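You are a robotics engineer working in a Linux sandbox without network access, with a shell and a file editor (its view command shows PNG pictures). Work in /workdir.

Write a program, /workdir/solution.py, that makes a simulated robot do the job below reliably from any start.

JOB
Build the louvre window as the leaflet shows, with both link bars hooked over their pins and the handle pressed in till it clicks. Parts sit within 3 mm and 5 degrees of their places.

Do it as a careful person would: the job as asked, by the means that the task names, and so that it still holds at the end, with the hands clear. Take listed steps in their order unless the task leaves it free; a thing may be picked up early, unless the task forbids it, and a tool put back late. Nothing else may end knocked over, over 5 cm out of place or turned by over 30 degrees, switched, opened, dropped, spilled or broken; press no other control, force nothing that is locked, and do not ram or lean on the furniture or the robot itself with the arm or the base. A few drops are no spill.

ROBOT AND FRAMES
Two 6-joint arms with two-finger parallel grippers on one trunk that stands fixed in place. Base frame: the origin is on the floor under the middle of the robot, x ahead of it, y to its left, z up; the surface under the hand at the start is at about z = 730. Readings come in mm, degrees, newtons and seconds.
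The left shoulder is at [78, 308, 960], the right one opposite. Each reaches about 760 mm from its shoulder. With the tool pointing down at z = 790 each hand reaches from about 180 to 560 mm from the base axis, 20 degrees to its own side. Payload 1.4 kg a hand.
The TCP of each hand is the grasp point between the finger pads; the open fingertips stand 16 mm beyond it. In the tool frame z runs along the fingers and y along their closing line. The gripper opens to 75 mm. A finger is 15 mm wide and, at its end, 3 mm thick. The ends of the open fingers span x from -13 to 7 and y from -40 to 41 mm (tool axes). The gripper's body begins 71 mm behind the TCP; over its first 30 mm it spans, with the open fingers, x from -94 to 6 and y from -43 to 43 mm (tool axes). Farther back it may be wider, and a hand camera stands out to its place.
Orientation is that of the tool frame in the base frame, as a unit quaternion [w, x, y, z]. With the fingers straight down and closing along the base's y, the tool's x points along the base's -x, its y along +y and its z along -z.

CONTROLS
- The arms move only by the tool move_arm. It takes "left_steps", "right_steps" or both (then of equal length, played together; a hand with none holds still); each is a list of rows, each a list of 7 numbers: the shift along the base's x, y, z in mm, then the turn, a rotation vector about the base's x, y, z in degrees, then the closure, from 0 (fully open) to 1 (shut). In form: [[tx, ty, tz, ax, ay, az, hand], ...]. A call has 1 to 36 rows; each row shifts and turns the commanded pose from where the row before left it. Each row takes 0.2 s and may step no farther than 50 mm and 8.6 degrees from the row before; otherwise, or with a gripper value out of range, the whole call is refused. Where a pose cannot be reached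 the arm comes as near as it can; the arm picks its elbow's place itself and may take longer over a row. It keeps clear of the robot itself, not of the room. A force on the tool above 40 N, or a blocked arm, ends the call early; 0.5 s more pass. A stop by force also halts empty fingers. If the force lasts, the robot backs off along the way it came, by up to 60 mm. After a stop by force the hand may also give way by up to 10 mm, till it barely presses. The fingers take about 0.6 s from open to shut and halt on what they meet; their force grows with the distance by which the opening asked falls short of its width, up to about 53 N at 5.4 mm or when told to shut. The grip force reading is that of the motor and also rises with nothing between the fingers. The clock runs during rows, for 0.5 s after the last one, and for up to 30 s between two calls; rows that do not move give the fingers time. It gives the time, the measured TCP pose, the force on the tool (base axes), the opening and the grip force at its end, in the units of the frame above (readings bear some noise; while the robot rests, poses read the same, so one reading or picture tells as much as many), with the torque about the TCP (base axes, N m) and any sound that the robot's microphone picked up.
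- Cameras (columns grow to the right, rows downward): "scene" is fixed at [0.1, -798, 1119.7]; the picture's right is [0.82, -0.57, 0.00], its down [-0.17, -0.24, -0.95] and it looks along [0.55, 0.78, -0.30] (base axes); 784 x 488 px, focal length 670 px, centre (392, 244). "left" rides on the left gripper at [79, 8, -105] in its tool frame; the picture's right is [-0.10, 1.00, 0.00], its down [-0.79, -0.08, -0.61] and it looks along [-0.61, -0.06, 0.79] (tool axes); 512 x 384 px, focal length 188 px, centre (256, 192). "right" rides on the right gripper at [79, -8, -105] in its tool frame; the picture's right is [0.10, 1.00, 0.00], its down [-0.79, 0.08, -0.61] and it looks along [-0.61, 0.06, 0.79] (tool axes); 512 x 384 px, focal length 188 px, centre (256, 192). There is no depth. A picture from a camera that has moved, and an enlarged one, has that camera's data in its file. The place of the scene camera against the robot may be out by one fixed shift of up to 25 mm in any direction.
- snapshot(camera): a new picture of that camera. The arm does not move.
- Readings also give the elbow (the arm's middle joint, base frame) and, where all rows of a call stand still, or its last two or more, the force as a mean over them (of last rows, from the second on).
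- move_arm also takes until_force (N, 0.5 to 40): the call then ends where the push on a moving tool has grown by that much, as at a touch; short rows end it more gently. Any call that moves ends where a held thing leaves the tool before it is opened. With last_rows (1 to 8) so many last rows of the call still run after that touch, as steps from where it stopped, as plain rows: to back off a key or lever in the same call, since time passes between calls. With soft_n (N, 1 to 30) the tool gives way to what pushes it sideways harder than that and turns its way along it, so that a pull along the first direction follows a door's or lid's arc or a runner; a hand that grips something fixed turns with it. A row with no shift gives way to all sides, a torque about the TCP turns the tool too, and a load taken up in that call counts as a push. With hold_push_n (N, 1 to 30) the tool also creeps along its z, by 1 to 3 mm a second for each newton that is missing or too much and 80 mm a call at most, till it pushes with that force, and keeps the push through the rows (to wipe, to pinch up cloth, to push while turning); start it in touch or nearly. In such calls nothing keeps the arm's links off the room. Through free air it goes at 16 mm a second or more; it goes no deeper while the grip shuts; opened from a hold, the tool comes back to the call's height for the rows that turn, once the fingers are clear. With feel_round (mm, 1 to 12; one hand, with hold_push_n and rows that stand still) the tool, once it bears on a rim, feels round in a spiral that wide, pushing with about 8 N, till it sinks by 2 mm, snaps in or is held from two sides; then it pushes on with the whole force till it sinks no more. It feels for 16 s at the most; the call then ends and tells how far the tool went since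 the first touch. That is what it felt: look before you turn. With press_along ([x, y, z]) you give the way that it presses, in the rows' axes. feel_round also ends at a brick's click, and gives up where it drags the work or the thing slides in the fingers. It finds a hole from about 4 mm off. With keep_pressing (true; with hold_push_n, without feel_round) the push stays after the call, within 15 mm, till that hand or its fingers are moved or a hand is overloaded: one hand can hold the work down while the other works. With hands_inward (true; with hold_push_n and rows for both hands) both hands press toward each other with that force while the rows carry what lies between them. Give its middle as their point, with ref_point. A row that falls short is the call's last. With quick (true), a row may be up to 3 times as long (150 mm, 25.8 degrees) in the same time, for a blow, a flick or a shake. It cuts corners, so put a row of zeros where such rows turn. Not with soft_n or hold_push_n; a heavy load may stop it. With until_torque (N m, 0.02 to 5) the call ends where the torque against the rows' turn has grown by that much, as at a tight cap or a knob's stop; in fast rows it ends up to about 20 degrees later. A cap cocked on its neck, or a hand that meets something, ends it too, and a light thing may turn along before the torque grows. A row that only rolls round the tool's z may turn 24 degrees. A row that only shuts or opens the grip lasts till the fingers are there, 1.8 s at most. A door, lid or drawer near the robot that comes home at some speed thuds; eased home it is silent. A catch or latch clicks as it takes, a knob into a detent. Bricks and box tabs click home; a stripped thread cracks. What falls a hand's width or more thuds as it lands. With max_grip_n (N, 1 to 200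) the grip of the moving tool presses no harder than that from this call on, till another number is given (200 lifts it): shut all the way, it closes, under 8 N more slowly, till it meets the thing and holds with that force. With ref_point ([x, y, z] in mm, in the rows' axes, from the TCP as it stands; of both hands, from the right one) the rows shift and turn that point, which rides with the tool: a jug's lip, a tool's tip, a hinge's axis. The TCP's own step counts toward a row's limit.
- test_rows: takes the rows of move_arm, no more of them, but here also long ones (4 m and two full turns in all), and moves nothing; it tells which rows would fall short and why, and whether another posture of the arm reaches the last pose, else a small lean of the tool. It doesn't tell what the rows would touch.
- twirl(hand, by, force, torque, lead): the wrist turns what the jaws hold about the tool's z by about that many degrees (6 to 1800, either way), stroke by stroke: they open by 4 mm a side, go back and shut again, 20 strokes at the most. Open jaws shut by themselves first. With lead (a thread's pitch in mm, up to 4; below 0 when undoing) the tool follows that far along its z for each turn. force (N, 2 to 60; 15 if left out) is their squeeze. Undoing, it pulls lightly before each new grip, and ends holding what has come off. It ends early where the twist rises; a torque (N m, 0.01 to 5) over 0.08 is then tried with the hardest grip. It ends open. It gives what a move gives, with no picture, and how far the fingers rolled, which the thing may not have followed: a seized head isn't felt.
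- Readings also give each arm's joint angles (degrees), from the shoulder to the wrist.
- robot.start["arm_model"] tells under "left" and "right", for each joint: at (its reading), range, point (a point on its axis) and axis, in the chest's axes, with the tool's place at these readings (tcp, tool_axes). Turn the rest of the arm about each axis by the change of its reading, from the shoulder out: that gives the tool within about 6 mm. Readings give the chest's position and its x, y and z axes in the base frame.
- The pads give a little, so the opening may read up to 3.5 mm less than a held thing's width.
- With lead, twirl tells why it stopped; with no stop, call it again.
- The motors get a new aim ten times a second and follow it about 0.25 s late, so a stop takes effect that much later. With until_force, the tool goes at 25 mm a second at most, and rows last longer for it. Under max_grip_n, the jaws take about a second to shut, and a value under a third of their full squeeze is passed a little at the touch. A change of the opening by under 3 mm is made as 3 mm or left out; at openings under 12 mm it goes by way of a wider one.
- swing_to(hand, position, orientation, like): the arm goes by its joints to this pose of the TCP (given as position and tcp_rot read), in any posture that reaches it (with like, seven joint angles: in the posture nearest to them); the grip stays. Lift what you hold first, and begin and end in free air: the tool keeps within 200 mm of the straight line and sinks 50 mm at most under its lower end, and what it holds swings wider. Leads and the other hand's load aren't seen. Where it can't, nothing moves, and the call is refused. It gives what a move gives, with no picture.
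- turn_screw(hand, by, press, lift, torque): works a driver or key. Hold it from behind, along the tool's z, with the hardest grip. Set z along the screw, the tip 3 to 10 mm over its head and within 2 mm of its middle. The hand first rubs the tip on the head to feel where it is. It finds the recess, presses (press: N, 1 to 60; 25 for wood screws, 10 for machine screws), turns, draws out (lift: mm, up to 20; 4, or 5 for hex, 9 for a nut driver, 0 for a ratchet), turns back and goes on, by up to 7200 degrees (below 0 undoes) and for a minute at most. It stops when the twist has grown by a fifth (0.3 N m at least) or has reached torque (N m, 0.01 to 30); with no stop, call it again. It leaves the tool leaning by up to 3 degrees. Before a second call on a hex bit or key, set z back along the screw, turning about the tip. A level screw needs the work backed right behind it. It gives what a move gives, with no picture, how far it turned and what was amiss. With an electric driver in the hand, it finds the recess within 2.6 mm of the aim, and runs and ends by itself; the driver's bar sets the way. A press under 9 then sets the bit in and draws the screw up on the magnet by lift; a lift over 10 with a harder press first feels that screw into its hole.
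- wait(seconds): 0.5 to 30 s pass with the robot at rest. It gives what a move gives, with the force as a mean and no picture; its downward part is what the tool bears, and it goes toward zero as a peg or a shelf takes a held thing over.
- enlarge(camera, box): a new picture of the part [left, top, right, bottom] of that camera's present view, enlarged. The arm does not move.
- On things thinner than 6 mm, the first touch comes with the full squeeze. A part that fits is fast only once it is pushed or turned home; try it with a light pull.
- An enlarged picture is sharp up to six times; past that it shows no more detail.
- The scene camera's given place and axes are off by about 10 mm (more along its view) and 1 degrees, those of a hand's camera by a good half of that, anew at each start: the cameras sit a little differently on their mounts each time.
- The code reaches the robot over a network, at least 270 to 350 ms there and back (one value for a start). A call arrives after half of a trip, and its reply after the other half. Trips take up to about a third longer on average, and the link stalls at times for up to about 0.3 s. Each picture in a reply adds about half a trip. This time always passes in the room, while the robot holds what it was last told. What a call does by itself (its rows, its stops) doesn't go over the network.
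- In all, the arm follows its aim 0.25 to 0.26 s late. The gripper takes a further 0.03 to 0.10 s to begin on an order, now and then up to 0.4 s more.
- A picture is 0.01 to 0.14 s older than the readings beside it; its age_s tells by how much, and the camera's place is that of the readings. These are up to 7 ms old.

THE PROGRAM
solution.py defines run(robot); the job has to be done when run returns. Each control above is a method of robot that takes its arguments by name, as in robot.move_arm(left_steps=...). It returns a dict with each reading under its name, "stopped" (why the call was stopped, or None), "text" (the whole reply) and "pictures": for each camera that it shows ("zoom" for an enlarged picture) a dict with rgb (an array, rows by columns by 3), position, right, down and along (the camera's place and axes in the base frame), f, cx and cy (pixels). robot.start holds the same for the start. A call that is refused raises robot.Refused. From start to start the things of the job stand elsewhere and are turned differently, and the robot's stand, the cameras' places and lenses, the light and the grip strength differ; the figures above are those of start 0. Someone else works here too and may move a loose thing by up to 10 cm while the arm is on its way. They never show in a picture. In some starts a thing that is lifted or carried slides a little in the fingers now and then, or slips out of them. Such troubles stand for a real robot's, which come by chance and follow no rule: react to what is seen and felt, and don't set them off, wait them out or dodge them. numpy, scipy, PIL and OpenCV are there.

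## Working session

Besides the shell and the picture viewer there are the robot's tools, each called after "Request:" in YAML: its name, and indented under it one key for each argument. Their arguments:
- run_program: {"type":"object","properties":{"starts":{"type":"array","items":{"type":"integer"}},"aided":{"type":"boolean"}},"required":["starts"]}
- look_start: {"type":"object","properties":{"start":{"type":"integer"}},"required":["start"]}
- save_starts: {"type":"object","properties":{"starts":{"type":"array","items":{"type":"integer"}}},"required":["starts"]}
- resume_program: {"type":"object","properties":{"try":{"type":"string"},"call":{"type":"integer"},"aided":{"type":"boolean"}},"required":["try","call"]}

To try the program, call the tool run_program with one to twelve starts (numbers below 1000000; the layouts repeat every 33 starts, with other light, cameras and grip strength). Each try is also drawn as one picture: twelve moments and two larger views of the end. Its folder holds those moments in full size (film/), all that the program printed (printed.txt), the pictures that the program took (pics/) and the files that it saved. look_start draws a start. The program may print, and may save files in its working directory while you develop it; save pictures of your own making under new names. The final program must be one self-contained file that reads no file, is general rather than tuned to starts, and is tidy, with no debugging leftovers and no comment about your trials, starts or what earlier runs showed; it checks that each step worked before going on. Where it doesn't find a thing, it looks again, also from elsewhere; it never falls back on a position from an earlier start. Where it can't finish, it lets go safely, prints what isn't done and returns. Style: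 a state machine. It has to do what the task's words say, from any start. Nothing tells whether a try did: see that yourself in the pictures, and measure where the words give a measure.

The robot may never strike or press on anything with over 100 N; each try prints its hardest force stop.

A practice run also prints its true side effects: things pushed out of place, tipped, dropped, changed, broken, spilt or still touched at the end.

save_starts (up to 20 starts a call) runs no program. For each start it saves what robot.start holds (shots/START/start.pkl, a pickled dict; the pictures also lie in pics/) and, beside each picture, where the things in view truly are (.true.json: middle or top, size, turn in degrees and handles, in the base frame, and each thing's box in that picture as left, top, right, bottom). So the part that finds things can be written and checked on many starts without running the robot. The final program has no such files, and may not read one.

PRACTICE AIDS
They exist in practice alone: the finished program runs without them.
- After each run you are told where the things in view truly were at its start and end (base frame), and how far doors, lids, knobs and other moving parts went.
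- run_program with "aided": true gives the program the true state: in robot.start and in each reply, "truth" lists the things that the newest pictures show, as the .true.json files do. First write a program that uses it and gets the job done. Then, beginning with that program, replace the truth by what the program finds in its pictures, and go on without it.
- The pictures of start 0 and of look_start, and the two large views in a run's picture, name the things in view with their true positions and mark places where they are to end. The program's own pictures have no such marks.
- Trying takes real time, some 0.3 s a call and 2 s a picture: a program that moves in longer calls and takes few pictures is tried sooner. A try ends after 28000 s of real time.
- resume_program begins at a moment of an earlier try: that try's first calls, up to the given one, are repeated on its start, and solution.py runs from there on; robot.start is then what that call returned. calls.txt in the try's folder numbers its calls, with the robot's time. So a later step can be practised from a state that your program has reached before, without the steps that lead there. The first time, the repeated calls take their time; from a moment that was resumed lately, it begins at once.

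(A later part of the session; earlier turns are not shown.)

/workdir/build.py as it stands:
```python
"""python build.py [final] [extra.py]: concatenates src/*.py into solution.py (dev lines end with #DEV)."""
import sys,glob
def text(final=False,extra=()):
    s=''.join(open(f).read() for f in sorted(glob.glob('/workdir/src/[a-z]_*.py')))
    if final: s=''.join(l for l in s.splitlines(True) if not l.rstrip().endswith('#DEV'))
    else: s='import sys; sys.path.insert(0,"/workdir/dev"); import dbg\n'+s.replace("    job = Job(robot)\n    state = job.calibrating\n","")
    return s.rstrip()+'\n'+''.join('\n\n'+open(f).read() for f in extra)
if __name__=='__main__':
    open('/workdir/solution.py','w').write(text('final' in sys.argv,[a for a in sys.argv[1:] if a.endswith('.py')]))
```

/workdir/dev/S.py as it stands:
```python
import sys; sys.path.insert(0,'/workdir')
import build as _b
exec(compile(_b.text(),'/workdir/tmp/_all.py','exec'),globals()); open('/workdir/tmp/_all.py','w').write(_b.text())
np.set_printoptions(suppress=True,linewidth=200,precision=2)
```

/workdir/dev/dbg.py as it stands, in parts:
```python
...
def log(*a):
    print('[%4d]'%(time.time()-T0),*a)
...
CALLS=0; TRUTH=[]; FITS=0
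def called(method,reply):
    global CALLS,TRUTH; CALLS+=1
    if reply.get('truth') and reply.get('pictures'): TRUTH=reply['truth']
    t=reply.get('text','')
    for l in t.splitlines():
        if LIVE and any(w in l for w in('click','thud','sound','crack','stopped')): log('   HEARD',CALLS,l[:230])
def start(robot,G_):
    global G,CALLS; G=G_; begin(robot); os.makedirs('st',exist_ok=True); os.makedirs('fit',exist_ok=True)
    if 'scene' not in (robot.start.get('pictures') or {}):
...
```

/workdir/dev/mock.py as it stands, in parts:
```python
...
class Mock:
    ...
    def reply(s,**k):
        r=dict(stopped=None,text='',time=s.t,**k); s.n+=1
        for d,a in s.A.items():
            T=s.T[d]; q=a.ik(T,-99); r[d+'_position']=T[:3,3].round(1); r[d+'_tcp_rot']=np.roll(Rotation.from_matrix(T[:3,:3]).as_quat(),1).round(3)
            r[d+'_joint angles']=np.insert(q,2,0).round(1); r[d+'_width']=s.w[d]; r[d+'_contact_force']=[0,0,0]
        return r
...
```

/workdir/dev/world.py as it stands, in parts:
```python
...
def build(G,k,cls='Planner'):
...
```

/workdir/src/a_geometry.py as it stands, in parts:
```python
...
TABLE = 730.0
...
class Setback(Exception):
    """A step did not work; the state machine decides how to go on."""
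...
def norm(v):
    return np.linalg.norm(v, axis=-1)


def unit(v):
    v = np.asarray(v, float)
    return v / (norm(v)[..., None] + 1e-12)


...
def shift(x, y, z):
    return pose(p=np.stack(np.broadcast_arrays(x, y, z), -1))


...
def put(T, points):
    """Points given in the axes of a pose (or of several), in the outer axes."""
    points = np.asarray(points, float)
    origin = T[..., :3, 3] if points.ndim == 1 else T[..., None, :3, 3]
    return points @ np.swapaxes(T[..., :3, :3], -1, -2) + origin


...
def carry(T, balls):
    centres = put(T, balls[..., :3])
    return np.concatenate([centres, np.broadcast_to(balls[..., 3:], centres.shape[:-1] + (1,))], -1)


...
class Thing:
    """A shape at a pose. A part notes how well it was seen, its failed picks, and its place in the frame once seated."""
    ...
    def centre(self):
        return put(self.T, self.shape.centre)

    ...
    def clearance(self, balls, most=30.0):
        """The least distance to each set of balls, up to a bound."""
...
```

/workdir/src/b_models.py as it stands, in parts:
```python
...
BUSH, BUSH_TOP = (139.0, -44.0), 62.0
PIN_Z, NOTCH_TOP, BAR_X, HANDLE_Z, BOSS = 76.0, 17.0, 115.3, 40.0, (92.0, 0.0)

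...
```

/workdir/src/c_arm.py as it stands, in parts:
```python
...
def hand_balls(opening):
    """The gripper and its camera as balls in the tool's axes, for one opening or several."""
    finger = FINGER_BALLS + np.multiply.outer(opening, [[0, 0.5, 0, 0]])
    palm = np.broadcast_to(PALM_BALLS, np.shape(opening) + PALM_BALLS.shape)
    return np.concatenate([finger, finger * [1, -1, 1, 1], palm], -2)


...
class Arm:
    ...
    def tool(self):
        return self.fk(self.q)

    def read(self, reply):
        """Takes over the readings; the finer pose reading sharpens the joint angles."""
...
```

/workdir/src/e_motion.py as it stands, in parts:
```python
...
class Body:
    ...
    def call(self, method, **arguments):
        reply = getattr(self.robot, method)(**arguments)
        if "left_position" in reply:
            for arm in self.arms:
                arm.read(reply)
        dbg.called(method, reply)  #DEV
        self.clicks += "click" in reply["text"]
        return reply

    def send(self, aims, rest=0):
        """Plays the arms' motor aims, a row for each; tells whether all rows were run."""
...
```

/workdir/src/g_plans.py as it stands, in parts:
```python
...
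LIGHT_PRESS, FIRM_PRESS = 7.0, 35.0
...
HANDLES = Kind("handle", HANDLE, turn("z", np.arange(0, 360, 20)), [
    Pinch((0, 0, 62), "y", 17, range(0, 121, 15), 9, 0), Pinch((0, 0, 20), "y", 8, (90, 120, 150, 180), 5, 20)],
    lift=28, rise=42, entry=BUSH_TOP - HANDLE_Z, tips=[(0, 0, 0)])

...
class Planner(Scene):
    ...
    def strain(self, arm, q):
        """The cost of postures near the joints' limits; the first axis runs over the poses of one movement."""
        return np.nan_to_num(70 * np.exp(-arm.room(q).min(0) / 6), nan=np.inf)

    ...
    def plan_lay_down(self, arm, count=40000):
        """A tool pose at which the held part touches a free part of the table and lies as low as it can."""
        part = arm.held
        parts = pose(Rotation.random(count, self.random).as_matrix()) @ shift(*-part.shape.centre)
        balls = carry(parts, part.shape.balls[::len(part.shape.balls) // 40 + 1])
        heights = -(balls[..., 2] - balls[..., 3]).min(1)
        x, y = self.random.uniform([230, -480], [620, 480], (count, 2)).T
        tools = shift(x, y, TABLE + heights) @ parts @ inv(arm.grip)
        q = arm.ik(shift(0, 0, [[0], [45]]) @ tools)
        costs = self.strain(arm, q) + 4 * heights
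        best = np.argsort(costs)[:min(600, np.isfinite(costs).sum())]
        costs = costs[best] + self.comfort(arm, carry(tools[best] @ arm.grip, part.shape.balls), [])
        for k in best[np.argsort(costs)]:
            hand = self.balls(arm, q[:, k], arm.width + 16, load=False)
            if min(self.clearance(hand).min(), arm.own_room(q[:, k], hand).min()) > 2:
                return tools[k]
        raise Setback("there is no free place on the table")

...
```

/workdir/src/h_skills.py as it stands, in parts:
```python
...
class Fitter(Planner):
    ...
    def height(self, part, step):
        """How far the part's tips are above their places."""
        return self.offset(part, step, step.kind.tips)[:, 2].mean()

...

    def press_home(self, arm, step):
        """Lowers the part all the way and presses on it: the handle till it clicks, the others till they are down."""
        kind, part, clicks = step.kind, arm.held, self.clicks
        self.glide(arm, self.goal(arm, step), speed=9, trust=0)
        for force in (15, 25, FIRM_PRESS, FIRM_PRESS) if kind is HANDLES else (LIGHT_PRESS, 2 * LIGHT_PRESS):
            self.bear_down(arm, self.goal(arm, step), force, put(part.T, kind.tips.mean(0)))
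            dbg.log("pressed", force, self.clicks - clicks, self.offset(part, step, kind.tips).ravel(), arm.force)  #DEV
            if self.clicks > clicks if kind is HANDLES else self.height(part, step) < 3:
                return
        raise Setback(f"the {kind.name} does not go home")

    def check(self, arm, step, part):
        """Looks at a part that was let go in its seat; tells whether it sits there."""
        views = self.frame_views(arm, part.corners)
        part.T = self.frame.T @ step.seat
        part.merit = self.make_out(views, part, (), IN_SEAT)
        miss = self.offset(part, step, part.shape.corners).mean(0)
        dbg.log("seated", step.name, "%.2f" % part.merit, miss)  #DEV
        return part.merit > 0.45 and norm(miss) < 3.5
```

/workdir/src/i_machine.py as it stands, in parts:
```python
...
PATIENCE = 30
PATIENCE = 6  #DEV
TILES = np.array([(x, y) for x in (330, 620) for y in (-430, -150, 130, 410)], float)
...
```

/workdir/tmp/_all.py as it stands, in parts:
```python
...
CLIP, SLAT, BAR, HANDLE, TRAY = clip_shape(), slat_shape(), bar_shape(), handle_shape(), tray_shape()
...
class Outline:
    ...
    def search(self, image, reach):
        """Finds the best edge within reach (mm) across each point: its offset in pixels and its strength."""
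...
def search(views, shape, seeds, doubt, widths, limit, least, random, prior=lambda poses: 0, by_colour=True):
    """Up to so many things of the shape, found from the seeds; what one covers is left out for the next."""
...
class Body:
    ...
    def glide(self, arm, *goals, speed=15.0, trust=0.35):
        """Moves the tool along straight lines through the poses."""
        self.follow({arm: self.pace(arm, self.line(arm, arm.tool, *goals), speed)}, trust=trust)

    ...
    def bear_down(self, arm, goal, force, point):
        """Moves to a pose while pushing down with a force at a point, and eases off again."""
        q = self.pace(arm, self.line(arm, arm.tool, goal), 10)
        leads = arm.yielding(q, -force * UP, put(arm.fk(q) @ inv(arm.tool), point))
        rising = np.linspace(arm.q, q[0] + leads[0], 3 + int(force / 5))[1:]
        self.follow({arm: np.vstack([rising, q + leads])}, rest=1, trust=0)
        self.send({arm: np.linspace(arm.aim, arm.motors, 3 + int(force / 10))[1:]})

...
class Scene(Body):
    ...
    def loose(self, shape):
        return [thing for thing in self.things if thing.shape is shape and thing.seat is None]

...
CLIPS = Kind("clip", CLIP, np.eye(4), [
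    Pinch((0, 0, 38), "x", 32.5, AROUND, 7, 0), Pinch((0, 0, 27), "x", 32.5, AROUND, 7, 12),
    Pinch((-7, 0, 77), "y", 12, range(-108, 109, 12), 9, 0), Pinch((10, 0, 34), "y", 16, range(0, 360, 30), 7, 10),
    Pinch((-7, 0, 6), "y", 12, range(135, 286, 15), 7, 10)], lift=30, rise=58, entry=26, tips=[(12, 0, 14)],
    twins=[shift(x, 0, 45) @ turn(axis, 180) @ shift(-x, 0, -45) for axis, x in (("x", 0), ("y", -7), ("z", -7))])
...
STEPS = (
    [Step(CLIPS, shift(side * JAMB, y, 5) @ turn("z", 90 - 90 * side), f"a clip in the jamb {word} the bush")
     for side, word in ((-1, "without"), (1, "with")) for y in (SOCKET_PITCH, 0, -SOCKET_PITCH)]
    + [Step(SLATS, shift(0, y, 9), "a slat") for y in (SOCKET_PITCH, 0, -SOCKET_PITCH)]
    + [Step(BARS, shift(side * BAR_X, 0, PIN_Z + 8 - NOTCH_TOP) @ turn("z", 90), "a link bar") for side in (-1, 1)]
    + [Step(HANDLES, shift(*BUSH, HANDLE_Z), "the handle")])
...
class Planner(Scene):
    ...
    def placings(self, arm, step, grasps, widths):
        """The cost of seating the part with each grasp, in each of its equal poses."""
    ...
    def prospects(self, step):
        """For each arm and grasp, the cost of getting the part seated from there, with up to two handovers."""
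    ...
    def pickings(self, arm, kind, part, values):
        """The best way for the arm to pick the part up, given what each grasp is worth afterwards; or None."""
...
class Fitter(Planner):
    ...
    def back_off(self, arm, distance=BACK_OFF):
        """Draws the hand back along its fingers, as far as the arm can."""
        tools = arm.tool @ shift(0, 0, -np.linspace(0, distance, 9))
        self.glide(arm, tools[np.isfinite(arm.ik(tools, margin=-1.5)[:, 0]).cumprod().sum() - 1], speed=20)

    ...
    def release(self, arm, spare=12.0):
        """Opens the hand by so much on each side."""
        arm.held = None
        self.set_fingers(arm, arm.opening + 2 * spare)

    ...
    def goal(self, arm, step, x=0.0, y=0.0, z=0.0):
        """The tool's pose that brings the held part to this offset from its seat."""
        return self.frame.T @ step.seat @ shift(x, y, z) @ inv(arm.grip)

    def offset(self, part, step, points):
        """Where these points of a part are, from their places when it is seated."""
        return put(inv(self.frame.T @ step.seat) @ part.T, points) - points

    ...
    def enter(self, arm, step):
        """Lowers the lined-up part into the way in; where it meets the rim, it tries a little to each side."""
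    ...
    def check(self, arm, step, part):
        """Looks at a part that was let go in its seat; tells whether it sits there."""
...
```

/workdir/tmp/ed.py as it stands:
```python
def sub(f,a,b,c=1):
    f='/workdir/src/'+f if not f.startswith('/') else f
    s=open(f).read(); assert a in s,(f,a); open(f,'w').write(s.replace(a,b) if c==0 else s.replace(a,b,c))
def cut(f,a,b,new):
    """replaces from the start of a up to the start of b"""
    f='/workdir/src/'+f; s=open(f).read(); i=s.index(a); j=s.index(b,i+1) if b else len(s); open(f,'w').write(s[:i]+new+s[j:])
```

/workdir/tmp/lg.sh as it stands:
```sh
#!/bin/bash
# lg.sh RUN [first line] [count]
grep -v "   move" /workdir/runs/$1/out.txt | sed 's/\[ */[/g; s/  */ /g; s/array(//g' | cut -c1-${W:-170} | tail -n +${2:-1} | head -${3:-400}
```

View /workdir/tmp/s1.png

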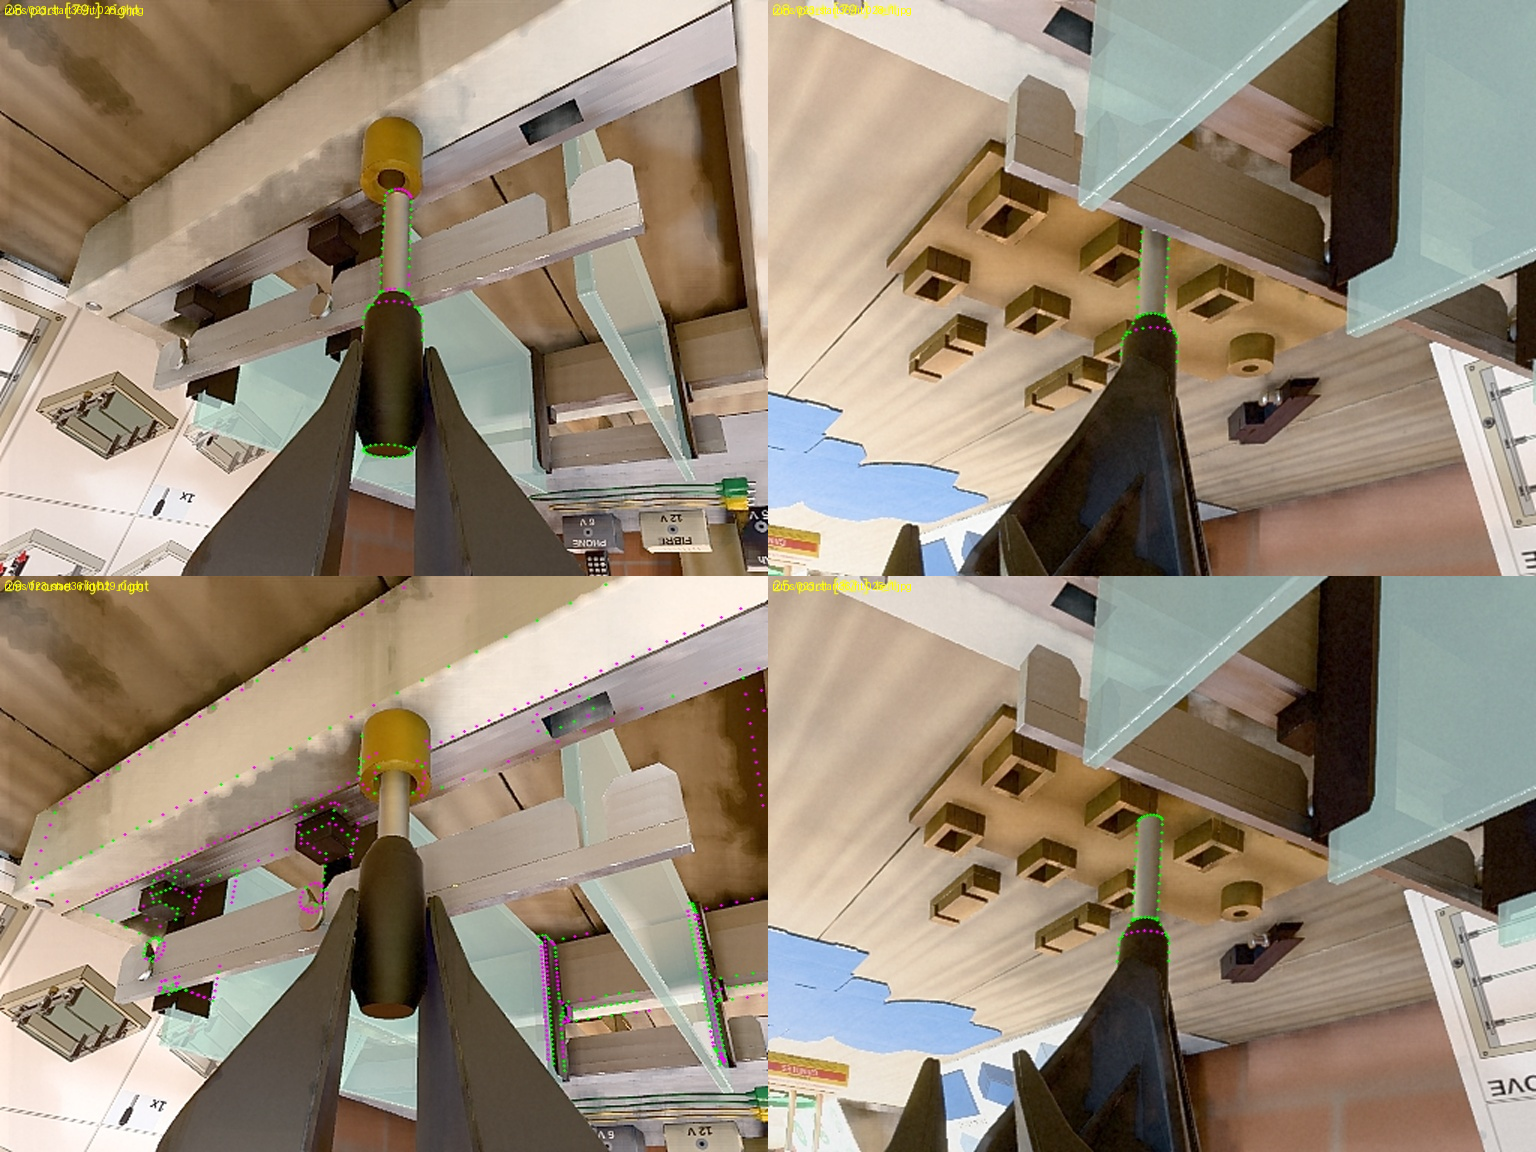

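```bash
cd /workdir; python - <<'E'
s=open('dev/dbg.py').read()
s=s.replace("""    t=reply.get('text','')
""","""    t=reply.get('text','')
    if LIVE: open('replies.txt','a').write('== %d %s %s\\n%s\\n'%(CALLS,method,[k for k in reply if not k.startswith(('left_','right_'))],t))
""")
open('dev/dbg.py','w').write(s)
E
cat > probe6.py <<'E'
def run(robot):
    job, state = dbg.start(robot, globals())
    while state != job.inserting:
        state = state()
    arm, step = job.holder, job.step
    job.enter(arm, step)
    for z in (8, 6, 4, 2):
        job.glide(arm, job.goal(arm, step, z=z), speed=2, trust=0)
        dbg.log("at", z, job.offset(arm.held, step, step.kind.tips), arm.force)
    for f in (6, 12, 20, 30):
        job.bear_down(arm, job.goal(arm, step, z=5), f, put(arm.held.T, [0, 0, 0]))
        dbg.log("pressed", f, job.offset(arm.held, step, step.kind.tips), arm.force)
    part = arm.held
    job.things.append(part)
    job.release(arm, 5)
    job.back_off(arm, 35)
    job.check(arm, step, part)
E
python build.py probe6.py; echo "/workdir/runs/019_start36/st/375_picking.pkl choosing job.steps=STEPS[11:]" > tmp/resume.txt
```

```text
(no output)
```

Request:
resume_program:
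  try: "019_start36"
  call: 375
  aided: true

```text
start 36: the program ran to its end; ended at 804 s after 33 calls; force stops 0; side effects: none; picture: runs/024_start36/film.png
truly, at the start (base frame, mm): louvre frame middle [418.0, 104.0, 761.0], turned -83.0 degrees; glass slat middle [462.0, 400.0, 786.0], turned 0.0 degrees; glass slat middle [462.0, 345.0, 786.0], turned 0.0 degrees; glass slat middle [462.0, 290.0, 786.0], turned 0.0 degrees; slat clip middle [550.0, -324.0, 738.0], turned 72.0 degrees; slat clip middle [484.0, -403.0, 738.0], turned 160.0 degrees; slat clip middle [543.0, -180.0, 752.0], turned -154.0 degrees; slat clip middle [278.0, -128.0, 738.0], turned -48.0 degrees; slat clip middle [640.0, -220.0, 738.0], turned -151.0 degrees; slat clip middle [559.0, -234.0, 761.0], turned 175.0 degrees; link bar middle [462.0, -247.0, 748.0], turned -90.0 degrees; link bar middle [462.0, -287.0, 748.0], turned -90.0 degrees; louvre handle middle [557.0, -156.0, 776.0], turned 90.0 degrees; blue mailer left front ear middle [275.0, -513.0, 731.0], turned to -0.0 degrees (shut 90.0, open 0.0); blue mailer left wall top middle [357.0, -475.0, 731.0], turned to 0.0 degrees (shut 90.0, open 0.0); blue mailer left inner wall middle [357.0, -445.0, 731.0], turned to 0.0 degrees (shut 90.0, open 0.0)
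truly, at the end (base frame, mm): louvre frame middle [406.0, 113.0, 761.0], turned -87.0 degrees; glass slat middle [317.0, 108.0, 784.0], turned -88.0 degrees; glass slat middle [405.0, 113.0, 789.0], turned -87.0 degrees; glass slat middle [493.0, 118.0, 789.0], turned -87.0 degrees; slat clip middle [411.0, 7.0, 780.0], turned -87.0 degrees; slat clip middle [400.0, 220.0, 780.0], turned 93.0 degrees; slat clip middle [313.0, 215.0, 780.0], turned 93.0 degrees; slat clip middle [488.0, 224.0, 780.0], turned 93.0 degrees; slat clip middle [640.0, -220.0, 738.0], turned -151.0 degrees; slat clip middle [499.0, 11.0, 780.0], turned -87.0 degrees; link bar middle [462.0, -247.0, 748.0], turned -90.0 degrees; link bar middle [462.0, -287.0, 748.0], turned -90.0 degrees; louvre handle middle [369.0, -28.0, 815.0], turned 143.0 degrees; louvre leaflet middle [714.0, 111.0, 863.0], turned -87.0 degrees; blue mailer left inner wall middle [357.0, -445.0, 731.0], turned to 0.0 degrees (shut 90.0, open 0.0)
truly, parts that move: blue mailer left front ear turns from 90 (shut) to 0 (open) degrees: -0 at the start, -0 to -0 on the way, -0 at the end; blue mailer left wall top turns from 90 (shut) to 0 (open) degrees: 0 at the start, 0 to 0 on the way, 0 at the end; blue mailer left inner wall turns from 90 (shut) to 0 (open) degrees: 0 at the start, 0 to 0 on the way, 0 at the end; blue mailer left back ear turns from 90 (shut) to 0 (open) degrees: 0 at the start, 0 to 0 on the way, 0 at the end
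```

```bash
cd /workdir; tmp/lg.sh 024_start36; grep -v "^left_\|^right_\|^chest\|^time" runs/024_start36/replies.txt | cut -c1-260 | tail -50
```

```text
[2] resumed ['/workdir/runs/019_start36/st/375_picking.pkl', 'choosing', 'job.steps=STEPS[11:]'] picking 375
[5] picks [('left', [554., -156., 777.]), 122, 0), ('right', [554., -156., 777.]), 27, 0)]
[16] FIT 1 part [87.] 0.87 128 [2.1 -1.2 -1.1 -1.1 1.3 -0. ] | err [-0.5 -1.5 0.2]
[29] closed right short -0.9 width 16.1 17 [0.2 0.9 -1.6 0. 0.1 0.2]
[33] routing right 22.40273720805299
[42] FIT 2 frame right 0.68 1575 [0.1 1.6 0.2 0.1 -0. -0.3] 
[48] FIT 3 frame left 0.71 259 [-1.3 2.3 -3.7 -0.3 -0.8 0.1] 
[49] FIT 4 part [85.] 0.85 228 [0.3 -0.6 0.5 -1.5 0.3 0. ] | in frame [139.6 -42.5 123.1] true [138.9 -43.3 123. ] tilt 1 yaw -130.0
[66] FIT 5 frame right 0.71 1575 [-0.2 0. 0.6 0.1 -0.1 0.1] 
[70] FIT 6 frame left 0.66 232 [-1.8 0.7 -4. -0.4 -0.7 0.2] 
[71] FIT 7 part [82.] 0.82 197 [0. 0.2 -0.1 -0. 0.1 0. ] | in frame [138.6 -44.1 105.9] true [137.9 -44.3 105. ] tilt 0 yaw -130.0
[71] change [-0.6 -0.1 0.8] now [-0.5 -0. 26.4]
[77] peck 0 0 [0.7 -0.2 10.8] [-1.2 -1.8 1.3]
[81] at 8 [[0.4 0.1 8.2]] [0.6 -0.7 1.4]
[84] at 6 [[1.1 0.8 6.8]] [-2.5 -1.8 1.9]
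[87] at 4 [[0.1 0.1 7. ]] [-1.2 -1.8 3.1]
[91] at 2 [[-0.6 -0.1 6.6]] [-1.4 -1.9 5.4]
[98] pressed 6 [[0.6 1.1 7.2]] [-1.8 -0.5 1.3]
[106] pressed 12 [[-0.1 0.5 7.2]] [-0.5 -0.3 1.3]
[117] pressed 20 [[0.9 0.3 6. ]] [-1.6 0.3 0.6]
[129] pressed 30 [[1.1 0.6 5.6]] [0.1 0.3 1.8]
[136] FIT 8 frame right 0.70 1177 [-1.2 0.6 0.4 -0.1 0.1 -0. ] 
[140] FIT 9 frame left 0.69 241 [-1. 1.3 -5.3 -0.6 -0.6 0.1] 
[141] FIT 10 part [81.] 0.81 243 [-0.1 -0.4 5.8 -0.3 -0. 0.1] | in frame [139.4 -44.2 85.3] true [138.9 -44.3 85. ] tilt 0 yaw -130.0
[141] seated the handle 0.81 [0.4 -0.2 5.8]
== 392 move_arm ['stopped', 'text', 'time', "right joints allow a turn about the tool's z of", 'chest position', 'chest axes', 'stops so far', 'truth', 'pictures']
right joints allow a turn about the tool's z of: [130.0, -110.0]
stops so far: 2
== 393 move_arm ['stopped', 'text', 'time', "right joints allow a turn about the tool's z of", 'chest position', 'chest axes', 'stops so far', 'truth', 'pictures']
right joints allow a turn about the tool's z of: [130.0, -110.0]
stops so far: 2
== 394 move_arm ['stopped', 'text', 'time', "right joints allow a turn about the tool's z of", 'chest position', 'chest axes', 'stops so far', 'truth', 'pictures']
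right joints allow a turn about the tool's z of: [130.0, -110.0]
stops so far: 2
== 395 move_arm ['stopped', 'text', 'time', "right joints allow a turn about the tool's z of", 'chest position', 'chest axes', 'stops so far', 'truth', 'pictures']
right joints allow a turn about the tool's z of: [130.0, -110.0]
stops so far: 2
== 396 move_arm ['stopped', 'text', 'time', "right joints allow a turn about the tool's z of", 'chest position', 'chest axes', 'stops so far', 'truth', 'pictures']
right joints allow a turn about the tool's z of: [130.0, -110.0]
stops so far: 2
== 397 move_arm ['stopped', 'text', 'time', "right joints allow a turn about the tool's z of", 'chest position', 'chest axes', 'stops so far', 'truth', 'pictures']
right joints allow a turn about the tool's z of: [130.0, -110.0]
stops so far: 2
== 398 move_arm ['stopped', 'text', 'time', "right joints allow a turn about the tool's z of", 'chest position', 'chest axes', 'stops so far', 'truth', 'pictures']
right joints allow a turn about the tool's z of: [130.0, -110.0]
stops so far: 2
== 399 move_arm ['stopped', 'text', 'time', "right joints allow a turn about the tool's z of", 'chest position', 'chest axes', 'stops so far', 'truth', 'pictures']
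right joints allow a turn about the tool's z of: [130.0, -110.0]
stops so far: 2
== 400 move_arm ['stopped', 'text', 'time', "right joints allow a turn about the tool's z of", 'chest position', 'chest axes', 'stops so far', 'truth', 'pictures']
right joints allow a turn about the tool's z of: [130.0, -110.0]
stops so far: 2
== 401 move_arm ['stopped', 'text', 'time', "right joints allow a turn about the tool's z of", 'chest position', 'chest axes', 'heard', 'stops so far', 'truth', 'pictures']
right joints allow a turn about the tool's z of: [130.0, -110.0]
heard: snap
stops so far: 2
== 402 move_arm ['stopped', 'text', 'time', "right joints allow a turn about the tool's z of", 'chest position', 'chest axes', 'stops so far', 'truth', 'pictures']
right joints allow a turn about the tool's z of: [130.0, -110.0]
stops so far: 2
== 403 move_arm ['stopped', 'text', 'time', "right joints allow a turn about the tool's z of", 'chest position', 'chest axes', 'stops so far', 'truth', 'pictures']
right joints allow a turn about the tool's z of: [140.0, -110.0]
stops so far: 2
== 404 move_arm ['stopped', 'text', 'time', "right joints allow a turn about the tool's z of", 'chest position', 'chest axes', 'stops so far', 'truth', 'pictures']
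right joints allow a turn about the tool's z of: [130.0, -110.0]
stops so far: 2
== 405 move_arm ['stopped', 'text', 'time', "right joints allow a turn about the tool's z of", 'chest position', 'chest axes', 'stops so far', 'truth', 'pictures']
right joints allow a turn about the tool's z of: [130.0, -110.0]
stops so far: 2
== 406 move_arm ['stopped', 'text', 'time', "right joints allow a turn about the tool's z of", 'chest position', 'chest axes', 'stops so far', 'truth', 'pictures']
right joints allow a turn about the tool's z of: [130.0, -110.0]
stops so far: 2
== 407 enlarge ['stopped', 'text', '2.45 times; it has an f, cx and cy of its own', 'truth', 'pictures']
2.45 times; it has an f, cx and cy of its own
== 408 enlarge ['stopped', 'text', '5.88 times; it has an f, cx and cy of its own', 'truth', 'pictures']
5.88 times; it has an f, cx and cy of its own
```

```bash
cd /workdir; grep -n "heard" runs/019_start36/solution.py | head; grep -il "heard\|snap" runs/*/out.txt runs/*/printed.txt; grep -i "heard" runs/019_start*/out.txt | head -20; sed -n '/== 401/,/== 402/p' runs/024_start36/replies.txt
```

```text
1038:        self.heard = ""
1128:        self.heard += " ".join(re.findall("click", reply["text"]))
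1880:        q, self.heard = arm.ik(goal, margin=-1), ""
1884:        return bool(self.heard)
runs/019_start36/out.txt
runs/019_start36/out.txt:[ 800]    HEARD 170 stopped in row 9 (left hand): the arm was blocked; the commanded pose is now the measured one
runs/019_start36/out.txt:[ 868]    HEARD 189 stopped in row 9 (left hand): the arm was blocked; the commanded pose is now the measured one
== 401 move_arm ['stopped', 'text', 'time', "right joints allow a turn about the tool's z of", 'chest position', 'chest axes', 'heard', 'stops so far', 'truth', 'pictures']
time: 791.8
left_position: [215.6, 200.9, 939.7]
left_tcp_rot: [0.139, -0.221, 0.928, -0.265]
left_contact_force: [1.5, 0.5, 0.8]
left_ft_torque: [0.05, 0.02, -0.03]
left_width: 14.7
left_grasp_force: 0.1
left_joint angles: [2.7, -40.8, 0.0, 147.0, 48.2, 65.7, 35.1]
left_elbow: [-92.1, 306.9, 1160.0]
right_position: [365.0, -33.2, 839.0]
right_tcp_rot: [0.224, -0.428, 0.866, 0.129]
right_contact_force: [-0.9, -1.1, 19.4]
right_ft_torque: [0.13, -0.26, -0.04]
right_width: 16.1
right_grasp_force: 59.9
right_joint angles: [38.9, 21.1, 0.0, 115.5, 14.6, 81.4, -11.5]
right_elbow: [149.1, -228.1, 1205.9]
right joints allow a turn about the tool's z of: [130.0, -110.0]
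chest position: [-0.2, 0.1, 960.0]
chest axes: [[1.0, 0.0, 0.0003], [0.0, 1.0, 0.0], [-0.0003, 0.0, 1.0]]
heard: snap
stops so far: 2
== 402 move_arm ['stopped', 'text', 'time', "right joints allow a turn about the tool's z of", 'chest position', 'chest axes', 'stops so far', 'truth', 'pictures']
```

```bash
cd /workdir
python - <<'E'
import sys; sys.path.insert(0,'tmp')
from ed import *
sub('b_models.py',"115.3, 40.0, (92.0","115.3, 45.7, (92.0")
sub('e_motion.py','''self.clicks += "click" in reply["text"]''','''self.clicks += bool(re.search("snap|click", str(reply.get("heard"))))''')
sub('/workdir/dev/dbg.py',"('click','thud','sound','crack','stopped')","('heard','stopped','left the','slip')")
sub('g_plans.py',"lift=28, rise=42, entry","lift=28, rise=36, entry")
sub('g_plans.py',"""        costs = self.strain(arm, q) + 4 * heights
""","""        hand = carry(tools, hand_balls(arm.width + 16)[::6])
        costs = self.strain(arm, q) + 4 * heights + np.where((hand[..., 2] - hand[..., 3]).min(1) > TABLE + 3, 0, np.inf)
""")
cut('h_skills.py',"    def press_home","    def check(",'''    def press_home(self, arm, step):
        """Lowers the part all the way and presses on it: the handle till it clicks, the others till they are down."""
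        kind, part, clicks = step.kind, arm.held, self.clicks
        self.glide(arm, self.goal(arm, step), speed=9, trust=0)
        for force in (22, 30, FIRM_PRESS, FIRM_PRESS) if kind is HANDLES else (LIGHT_PRESS, 2 * LIGHT_PRESS, 25):
            self.bear_down(arm, self.goal(arm, step), force, put(part.T, kind.tips.mean(0)))
            dbg.log("pressed", force, self.clicks - clicks, self.offset(part, step, kind.tips).ravel(), arm.force)  #DEV
            if len(self.steps) % 3 == 0 and self.clicks == clicks and force < 25 and kind is not HANDLES: continue  #DEV
            if self.clicks > clicks if kind is HANDLES else self.height(part, step) < 3:
                return
        if not self.is_fast(arm):
            raise Setback(f"the {kind.name} does not go home")

    def is_fast(self, arm):
        """Tries the held part with a light pull."""
        start = arm.tool
        self.glide(arm, shift(0, 0, 16) @ start, speed=5, trust=0)
        if arm.tool[2, 3] > start[2, 3] + 6:
            return False
        self.send({arm: np.linspace(arm.aim, arm.motors, 4)[1:]})
        return True

''')
sub('i_machine.py',"PATIENCE = 6  #DEV","PATIENCE = 10  #DEV")
E
python build.py; timeout 300 python tmp/mockrun.py 23 16 2>&1 | tail
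```

```text
[ 119] drags [('right', array([ 654., -280.,  743.]), 222, array([44.32,  7.81,  0.  ]))]
[ 121] drags [('right', array([ 698., -272.,  743.]), 178, array([ -85.  , -147.22,    0.  ]))]
23 OK 6 pa | pa | pa | pa | ch dr ch dr ch dr ch dr ch dr ch se pa | ch dr ch se ch dr ch dr ch dr ch se ch dr ch dr ch dr ch se ch dr ch dr ch dr ch se pa | | | | | | | pa  calls 277 sim 649 cpu 156
[ 183] no route right [28.85 10.01] 78 [[ -8.59  41.65  98.79  10.7   82.21 -14.72]
 [ 68.68  20.39 141.3  -36.69 129.45 -54.15]]
[ 211] goal blocked right [ 22.44 -30.09] 30.0
[ 225] goal blocked right [  7.93 -61.51] 30.0
[ 238] no route left [24.36 30.  ] 88 [[ 77.95   1.29 122.06  48.57 132.59  43.21]
 [-20.     5.   108.    67.    90.     0.  ]]
16 OK 6 pa | pa | pa | pa | pa | pa | | | | pa | | | pa  calls 192 sim 414 cpu 82
```

```bash
cd /workdir; cat dev/world.py; cat dev/mock.py | head -60; timeout 400 python tmp/mockrun.py 23 2>&1 | tail -30
```

```text
"""Builds a Planner with true things for a layout (offline)."""
import json,glob,numpy as np
from mock import Mock
def truth(k):
    out={}
    for kk in (k,k+33,k+66):
        for f in glob.glob(f'/workdir/shots/{kk}/pics/*.true.json'):
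            for t in json.load(open(f))['things']: out[t['name'],tuple(t['centre'])]=t
    return list(out.values())
def build(G,k,cls='Planner'):
    globals().update({n:v for n,v in G.items() if n not in('truth','build')})
    S=G[cls](Mock(G,k)); T=truth(k); S.things.remove(S.unknown)
    get=lambda n:[t for t in T if t['name']==n]
    f=get('louvre frame')[0]; S.frame=Thing(FRAME,shift(*f['centre'][:2],TABLE)@turn('z',f['yaw'])); S.things.append(S.frame)
    if get('louvre handle'): X,Y=np.array(get('louvre handle')[0]['centre'][:2])+[-92,557]
    else: X,Y=max(get('glass slat'),key=lambda t:t['centre'][1])['centre'][:2]
    def add(sh,P): t=Thing(sh,P); t.merit=1; S.things.append(t); return t
    for y in (0,55,110): add(SLAT,shift(X,Y-y,736)); add(RACKS[SLAT],shift(X,Y-y,730))
    for y in (647,687): add(BAR,shift(X,Y-y,736)); add(RACKS[BAR],shift(X,Y-y,730))
    S.tray=add(TRAY,shift(X,Y-557,730)); add(HANDLE,shift(X+92,Y-557,736))
    for t in T:
        if 'leaflet' in t['name'] and t['centre'][1]<400: add(LEAFLET,shift(*t['centre'][:2],TABLE)@turn('z',t['yaw']+90)@shift(-88,0,0))
    for c in get('slat clip'):
        lying=c['tilt']>45
        P=shift(*c['centre'])@turn('z',c['yaw'])@(turn('y',-6.5)@turn('x',90) if lying else np.eye(4))@shift(*-CLIP.centre)
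        t=add(CLIP,P); t.tilt=c['tilt']
    return S
"""Kinematic stand-in for the robot: checks calls, returns the start's pictures."""
import pickle,numpy as np,copy
from scipy.spatial.transform import Rotation
class Mock:
    class Refused(Exception): pass
    def __init__(s,G,k):
        s.G=G; s.start=pickle.load(open(f'/workdir/shots/{k}/start.pkl','rb')); s.A={d:G['Arm'](d,s.start) for d in('left','right')}
        s.T={d:s.A[d].tool for d in s.A}; s.w={d:75. for d in s.A}; s.t=0; s.n=0; s.least={d:0 for d in s.A}
    def reply(s,**k):
        r=dict(stopped=None,text='',time=s.t,**k); s.n+=1
        for d,a in s.A.items():
            T=s.T[d]; q=a.ik(T,-99); r[d+'_position']=T[:3,3].round(1); r[d+'_tcp_rot']=np.roll(Rotation.from_matrix(T[:3,:3]).as_quat(),1).round(3)
            r[d+'_joint angles']=np.insert(q,2,0).round(1); r[d+'_width']=s.w[d]; r[d+'_contact_force']=[0,0,0]
        return r
    def move_arm(s,**k):
        for d in s.A:
            rows=k.get(d+'_steps')
            if rows:
                assert len(rows)<=36; n=len(rows)
                for r in rows:
                    assert np.linalg.norm(r[:3])<=50 and np.linalg.norm(r[3:6])<=8.6 and 0<=r[6]<=1,r
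                    s.T[d]=s.G['nudge'](s.T[d],r[:6]); s.w[d]=max(75*(1-r[6]),s.least[d])
        s.t+=n*.2+.9; return s.reply()
    def snapshot(s,camera): s.t+=.6; return s.reply(pictures={camera:s.start['pictures'][camera]})
    def enlarge(s,camera,box): s.t+=.6; return dict(text='',stopped=None,pictures={'zoom':s.start['pictures'][camera]})
[  16] goal blocked right [ 24.98 -85.4 ] 30.0
[  27] goal blocked right [ 23.77 -42.13] 30.0
[  45] goal blocked right [ 26.8  -13.33] 30.0
[  52] drags [('left', array([ 579., -168.,  743.]), 302, array([ 85.  , 147.22,   0.  ])), ('right', array([ 579., -168.,  743.]), 192, array([28.93, 34.47,  0.  ])), ('left', array([ 462., -198.,  744.]), 385, array([-167.42,   29.52,    0.  ])), ('right', array([ 462., -198.,  744.]), 154, array([ -0., -45.,   0.]))]
[  58] drags [('right', array([ 579., -168.,  743.]), 195, array([80.,  0.,  0.])), ('left', array([ 462., -243.,  744.]), 571, array([-61.28,  51.42,   0.  ])), ('right', array([ 462., -243.,  744.]), 170, array([ 0., 45.,  0.]))]
[  63] drags [('right', array([ 659., -168.,  743.]), 177, array([-15.39,  42.29,   0.  ])), ('left', array([ 462., -243.,  744.]), 573, array([-7.81, 44.32,  0.  ])), ('right', array([ 462., -243.,  744.]), 156, array([ 0., 45.,  0.]))]
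[  67] drags [('right', array([ 659., -168.,  743.]), 181, array([-15.39,  42.29,   0.  ])), ('left', array([ 462., -198.,  744.]), 487, array([ 7.81, 44.32,  0.  ])), ('right', array([ 462., -198.,  744.]), 177, array([ 0., 45.,  0.]))]
[  71] drags [('right', array([ 644., -126.,  743.]), 187, array([-7.81, 44.32,  0.  ])), ('left', array([ 462., -198.,  744.]), 501, array([ 7.81, 44.32,  0.  ])), ('right', array([ 462., -198.,  744.]), 167, array([ 0., 45.,  0.]))]
[  82] drags [('right', array([ 644., -126.,  743.]), 195, array([-22.5 ,  38.97,   0.  ]))]
[  85] drags [('left', array([621., -87., 743.]), 264, array([  0., 120.,   0.])), ('right', array([621., -87., 743.]), 168, array([ 15.39, -42.29,   0.  ]))]
[  87] drags [('left', array([621., -87., 743.]), 317, array([ 20.84, 118.18,   0.  ])), ('right', array([621., -87., 743.]), 174, array([ 22.5 , -38.97,   0.  ]))]
[  88] drags [('left', array([ 644., -126.,  743.]), 360, array([ 58.14, 159.75,   0.  ])), ('right', array([ 644., -126.,  743.]), 202, array([ -7.81, -44.32,   0.  ]))]
[  90] drags [('right', array([ 636., -170.,  743.]), 211, array([-7.81, 44.32,  0.  ]))]
[  93] drags [('right', array([ 628., -126.,  743.]), 219, array([  20.84, -118.18,    0.  ]))]
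[  95] drags [('left', array([ 628., -126.,  743.]), 411, array([  0., 170.,   0.])), ('right', array([ 628., -126.,  743.]), 208, array([-7.81, 44.32,  0.  ]))]
[  97] drags [('left', array([620., -81., 743.]), 268, array([22.5 , 38.97,  0.  ])), ('right', array([620., -81., 743.]), 216, array([ -7.81, -44.32,   0.  ]))]
[  99] drags [('left', array([ 612., -126.,  743.]), 331, array([15.39, 42.29,  0.  ])), ('right', array([ 612., -126.,  743.]), 176, array([ 27.36, -75.18,   0.  ]))]
[ 100] drags [('right', array([ 640., -201.,  743.]), 207, array([  -0., -170.,    0.]))]
[ 102] drags [('right', array([ 640., -201.,  743.]), 213, array([ 13.89, -78.78,   0.  ]))]
[ 103] drags [('right', array([ 654., -280.,  743.]), 222, array([44.32,  7.81,  0.  ]))]
[ 104] drags [('right', array([ 698., -272.,  743.]), 178, array([ -85.  , -147.22,    0.  ]))]
23 OK 6 pa | pa | pa | pa | ch dr ch dr ch dr ch dr ch dr ch se pa | ch dr ch se ch dr ch dr ch dr ch se ch dr ch dr ch dr ch se ch dr ch dr ch dr ch se pa | | | | | | | pa  calls 277 sim 649 cpu 135
```

```bash
cd /workdir; cat > tmp/pk.py <<'E'
import sys,time,os; sys.path.insert(0,'dev')
from S import *; import S as SS, world
dbg.G=vars(SS); dbg.log=lambda *a:0
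for k in map(int,sys.argv[1:]):
    S=world.build(vars(SS),k,'Job'); clips=S.loose(CLIP); vals=S.prospects(STEPS[0]); out=[]
    for c in clips:
        keep=S.things; S.things=[t for t in keep if t not in clips or t is c]
        ps=[S.pickings(a,CLIPS,c,vals[a]) for a in S.arms]; ok=[p for p in ps if p]
        d=c.centre[:2]-[60,-300]; ax=c.T[:2,2]; ang=np.degrees(np.arccos(abs(unit(d)@unit(ax))))
        near=min(t.clearance(c.balls) for t in S.things if t is not c)
        if not ok: out.append('(%d,%d,%d) r%d a%d t%d n%d'%(*c.centre,norm(d),ang,c.tilt,near))
        S.things=keep
    print(k,len(clips),'unpickable',len(out),' | '.join(out),flush=True)
E
(timeout 560 python tmp/pk.py $(seq 0 16) > tmp/o1.txt 2>&1 &) ; timeout 560 python tmp/pk.py $(seq 17 32) > tmp/o2.txt 2>&1; sleep 5; cat tmp/o1.txt tmp/o2.txt
```

```text
0 6 unpickable 2 (251,-75,746) r295 a57 t90 n-15 | (350,-271,740) r291 a16 t90 n-1
1 6 unpickable 2 (573,-198,744) r523 a77 t90 n0 | (461,-205,749) r412 a12 t90 n-1
2 6 unpickable 1 (371,-278,748) r311 a22 t85 n0
3 6 unpickable 1 (640,-219,738) r585 a68 t90 n30
4 6 unpickable 1 (362,-87,744) r369 a55 t90 n0
5 6 unpickable 2 (582,-172,744) r537 a50 t90 n0 | (764,-244,738) r706 a23 t90 n28
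6 6 unpickable 0 
7 6 unpickable 0 
8 6 unpickable 1 (517,-376,741) r463 a4 t90 n-1
9 6 unpickable 1 (473,-182,744) r429 a64 t90 n0
10 6 unpickable 0 
11 6 unpickable 1 (546,-222,741) r492 a19 t90 n-6
12 6 unpickable 0 
13 6 unpickable 2 (401,-372,745) r348 a15 t90 n-6 | (236,-533,746) r292 a25 t90 n30
14 6 unpickable 0 
15 6 unpickable 2 (545,-123,738) r516 a82 t90 n1 | (506,-197,744) r457 a0 t90 n0
16 6 unpickable 0 
17 6 unpickable 1 (349,-476,738) r338 a26 t90 n2
18 6 unpickable 0 
19 6 unpickable 1 (360,-268,748) r301 a36 t101 n-7
20 6 unpickable 1 (681,-138,738) r641 a82 t90 n30
21 6 unpickable 3 (463,-190,744) r417 a75 t90 n0 | (621,-159,738) r578 a82 t90 n22 | (282,-102,738) r297 a41 t90 n25
22 6 unpickable 0 
23 6 unpickable 1 (462,-198,744) r414 a74 t90 n0
24 6 unpickable 0 
25 5 unpickable 1 (714,-187,738) r663 a6 t90 n30
26 6 unpickable 6 (371,-181,738) r332 a41 t90 n1 | (482,-168,781) r442 a90 t0 n-11 | (344,-267,738) r285 a26 t90 n16 | (524,-421,738) r479 a43 t90 n28 | (734,-223,738) r678 a8 t90 n30 | (606,-240,752) r549 a59 t90 n-7
27 6 unpickable 0 
28 6 unpickable 2 (521,-156,744) r482 a72 t90 n0 | (679,-123,738) r643 a3 t90 n30
29 6 unpickable 0 
30 6 unpickable 3 (517,-147,744) r481 a33 t90 n0 | (493,-53,742) r498 a55 t87 n-1 | (621,-141,738) r583 a89 t90 n30
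31 6 unpickable 1 (520,-227,744) r465 a22 t90 n0
32 6 unpickable 1 (645,-275,741) r585 a68 t90 n-2
```

```bash
cd /workdir; cat > tmp/pl.py <<'E'
import sys,time,os; sys.path.insert(0,'dev')
from S import *; import S as SS, world
dbg.G=vars(SS); dbg.log=lambda *a:0
for k in map(int,sys.argv[1:]):
    S=world.build(vars(SS),k,'Job'); S.things=[t for t in S.things if t.shape is not CLIP]; out=[]
    for st in STEPS:
        kd=st.kind
        S.things.remove(S.loose(kd.shape)[0]) if S.loose(kd.shape) else 0
        v=[(S.placings(a,st,kd.grasps,kd.widths).min(1)+kd.costs).min() for a in S.arms]
        out.append('%s/%s'%tuple('%d'%x if np.isfinite(x) else '-' for x in v))
        t=Thing(kd.shape,S.frame.T@st.seat); t.seat=st.seat; S.things.append(t)
    print(k,S.frame.T[:2,3].round(),' '.join(out),flush=True)
E
(timeout 560 python tmp/pl.py $(seq 0 16) > tmp/o1.txt 2>&1 &) ; timeout 560 python tmp/pl.py $(seq 17 32) > tmp/o2.txt 2>&1; sleep 8; cat tmp/o1.txt tmp/o2.txt
```

```text
0 [416.  44.] 7/114 0/55 0/32 68/29 33/3 20/0 38/74 7/23 4/6 3/39 15/3 15/0
1 [453.  34.] 19/- 1/77 0/34 92/79 50/8 30/0 63/176 17/40 4/7 3/38 31/4 26/1
2 [434.  39.] 31/111 1/61 0/40 67/20 35/4 20/0 75/64 12/24 4/8 3/84 11/3 14/0
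3 [418. 104.] 3/- 0/83 0/50 52/49 23/10 17/1 21/118 5/45 2/17 3/109 5/4 5/1
4 [350. 145.] 0/114 0/77 0/53 21/18 15/5 15/1 6/62 2/35 1/17 3/- 3/4 0/0
5 [464.  49.] 24/- 2/82 0/45 109/88 50/12 26/1 61/204 18/48 5/14 3/59 23/4 25/1
6 [422.  39.] 8/114 0/56 0/32 77/29 34/3 21/0 41/75 8/23 4/6 3/39 17/3 17/0
7 [393.  46.] 7/80 0/51 0/34 58/7 24/1 17/0 15/39 6/17 2/6 3/80 5/3 4/0
8 [398. -60.] 18/54 2/24 0/17 106/4 54/0 35/0 61/20 20/5 6/3 3/5 82/3 45/0
9 [372.  47.] 1/81 0/48 0/29 46/10 23/1 19/0 17/45 4/14 3/4 3/76 6/3 6/0
10 [360.  -4.] 0/4 0/0 2/0 22/55 32/29 52/19 4/27 5/5 19/3 3/3 21/7 30/10
11 [430.  86.] 5/- 0/82 0/49 58/63 31/10 19/1 31/146 6/45 4/16 3/70 9/4 13/1
12 [415.  84.] 5/124 0/76 0/49 56/31 23/5 17/1 14/77 6/35 2/15 3/139 5/4 4/0
13 [315. -50.] 2/29 0/19 0/16 53/0 33/0 24/0 19/6 6/3 4/1 3/4 48/3 19/0
14 [433.  38.] 18/115 1/60 0/35 84/29 36/4 21/0 55/74 11/26 4/7 3/53 17/3 23/0
15 [379.  97.] 1/111 0/66 0/45 35/20 20/4 16/0 12/64 4/26 1/10 3/- 4/3 1/0
16 [447. 109.] 50/58 33/110 30/- 1/3 0/19 0/83 16/22 5/63 4/171 58/- 3/5 0/23
17 [341. -70.] 6/32 1/19 0/16 77/0 49/0 31/0 37/7 13/4 4/1 3/4 -/3 27/0
18 [419. -27.] 22/79 2/36 0/21 121/10 52/1 31/0 66/44 19/9 5/4 3/18 38/3 28/0
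19 [343.  47.] 1/65 0/36 0/27 34/5 20/0 17/0 9/29 4/8 2/4 3/48 4/3 4/0
20 [425. 123.] 4/- 0/105 0/59 48/63 21/15 16/3 12/111 5/56 2/21 3/- 4/5 2/1
21 [445.  92.] 13/- 0/90 0/53 60/53 32/12 19/2 37/113 8/49 3/19 3/- 7/4 9/1
22 [339.  13.] 1/52 0/31 0/20 42/2 25/0 19/0 13/20 4/5 3/4 3/10 7/3 11/0
23 [407.  51.] 8/103 0/54 0/35 63/17 28/2 18/0 17/61 6/20 3/7 3/74 6/3 7/0
24 [387.  75.] 2/109 0/56 0/36 45/18 21/3 16/0 19/62 5/21 2/7 3/- 4/3 3/0
25 [453. 150.] 11/- 0/143 0/80 33/96 23/33 16/6 30/222 7/81 2/37 3/- 4/11 4/5
26 [476.  38.] -/- 4/81 0/50 -/47 54/9 26/1 148/113 26/43 5/17 3/79 22/4 25/1
27 [398. 164.] 15/4 17/17 30/61 0/75 0/- 1/- 1/34 3/61 7/112 3/5 3/- 0/-
28 [400. 104.] 2/121 0/77 0/51 42/25 20/5 16/1 10/70 5/35 2/16 3/- 4/4 2/0
29 [431.  45.] 18/114 1/63 0/38 83/24 34/4 20/0 57/69 10/26 4/8 3/73 12/3 17/0
30 [394. 140.] 1/155 0/87 0/67 20/28 16/7 15/3 9/76 3/39 1/22 3/- 3/4 0/0
31 [380.   1.] 7/59 0/34 0/23 70/4 33/0 20/0 39/26 7/6 4/4 3/21 12/3 19/0
32 [479. -64.] -/102 17/52 2/22 -/78 102/3 55/0 -/129 61/19 20/5 5/17 -/3 57/0
```

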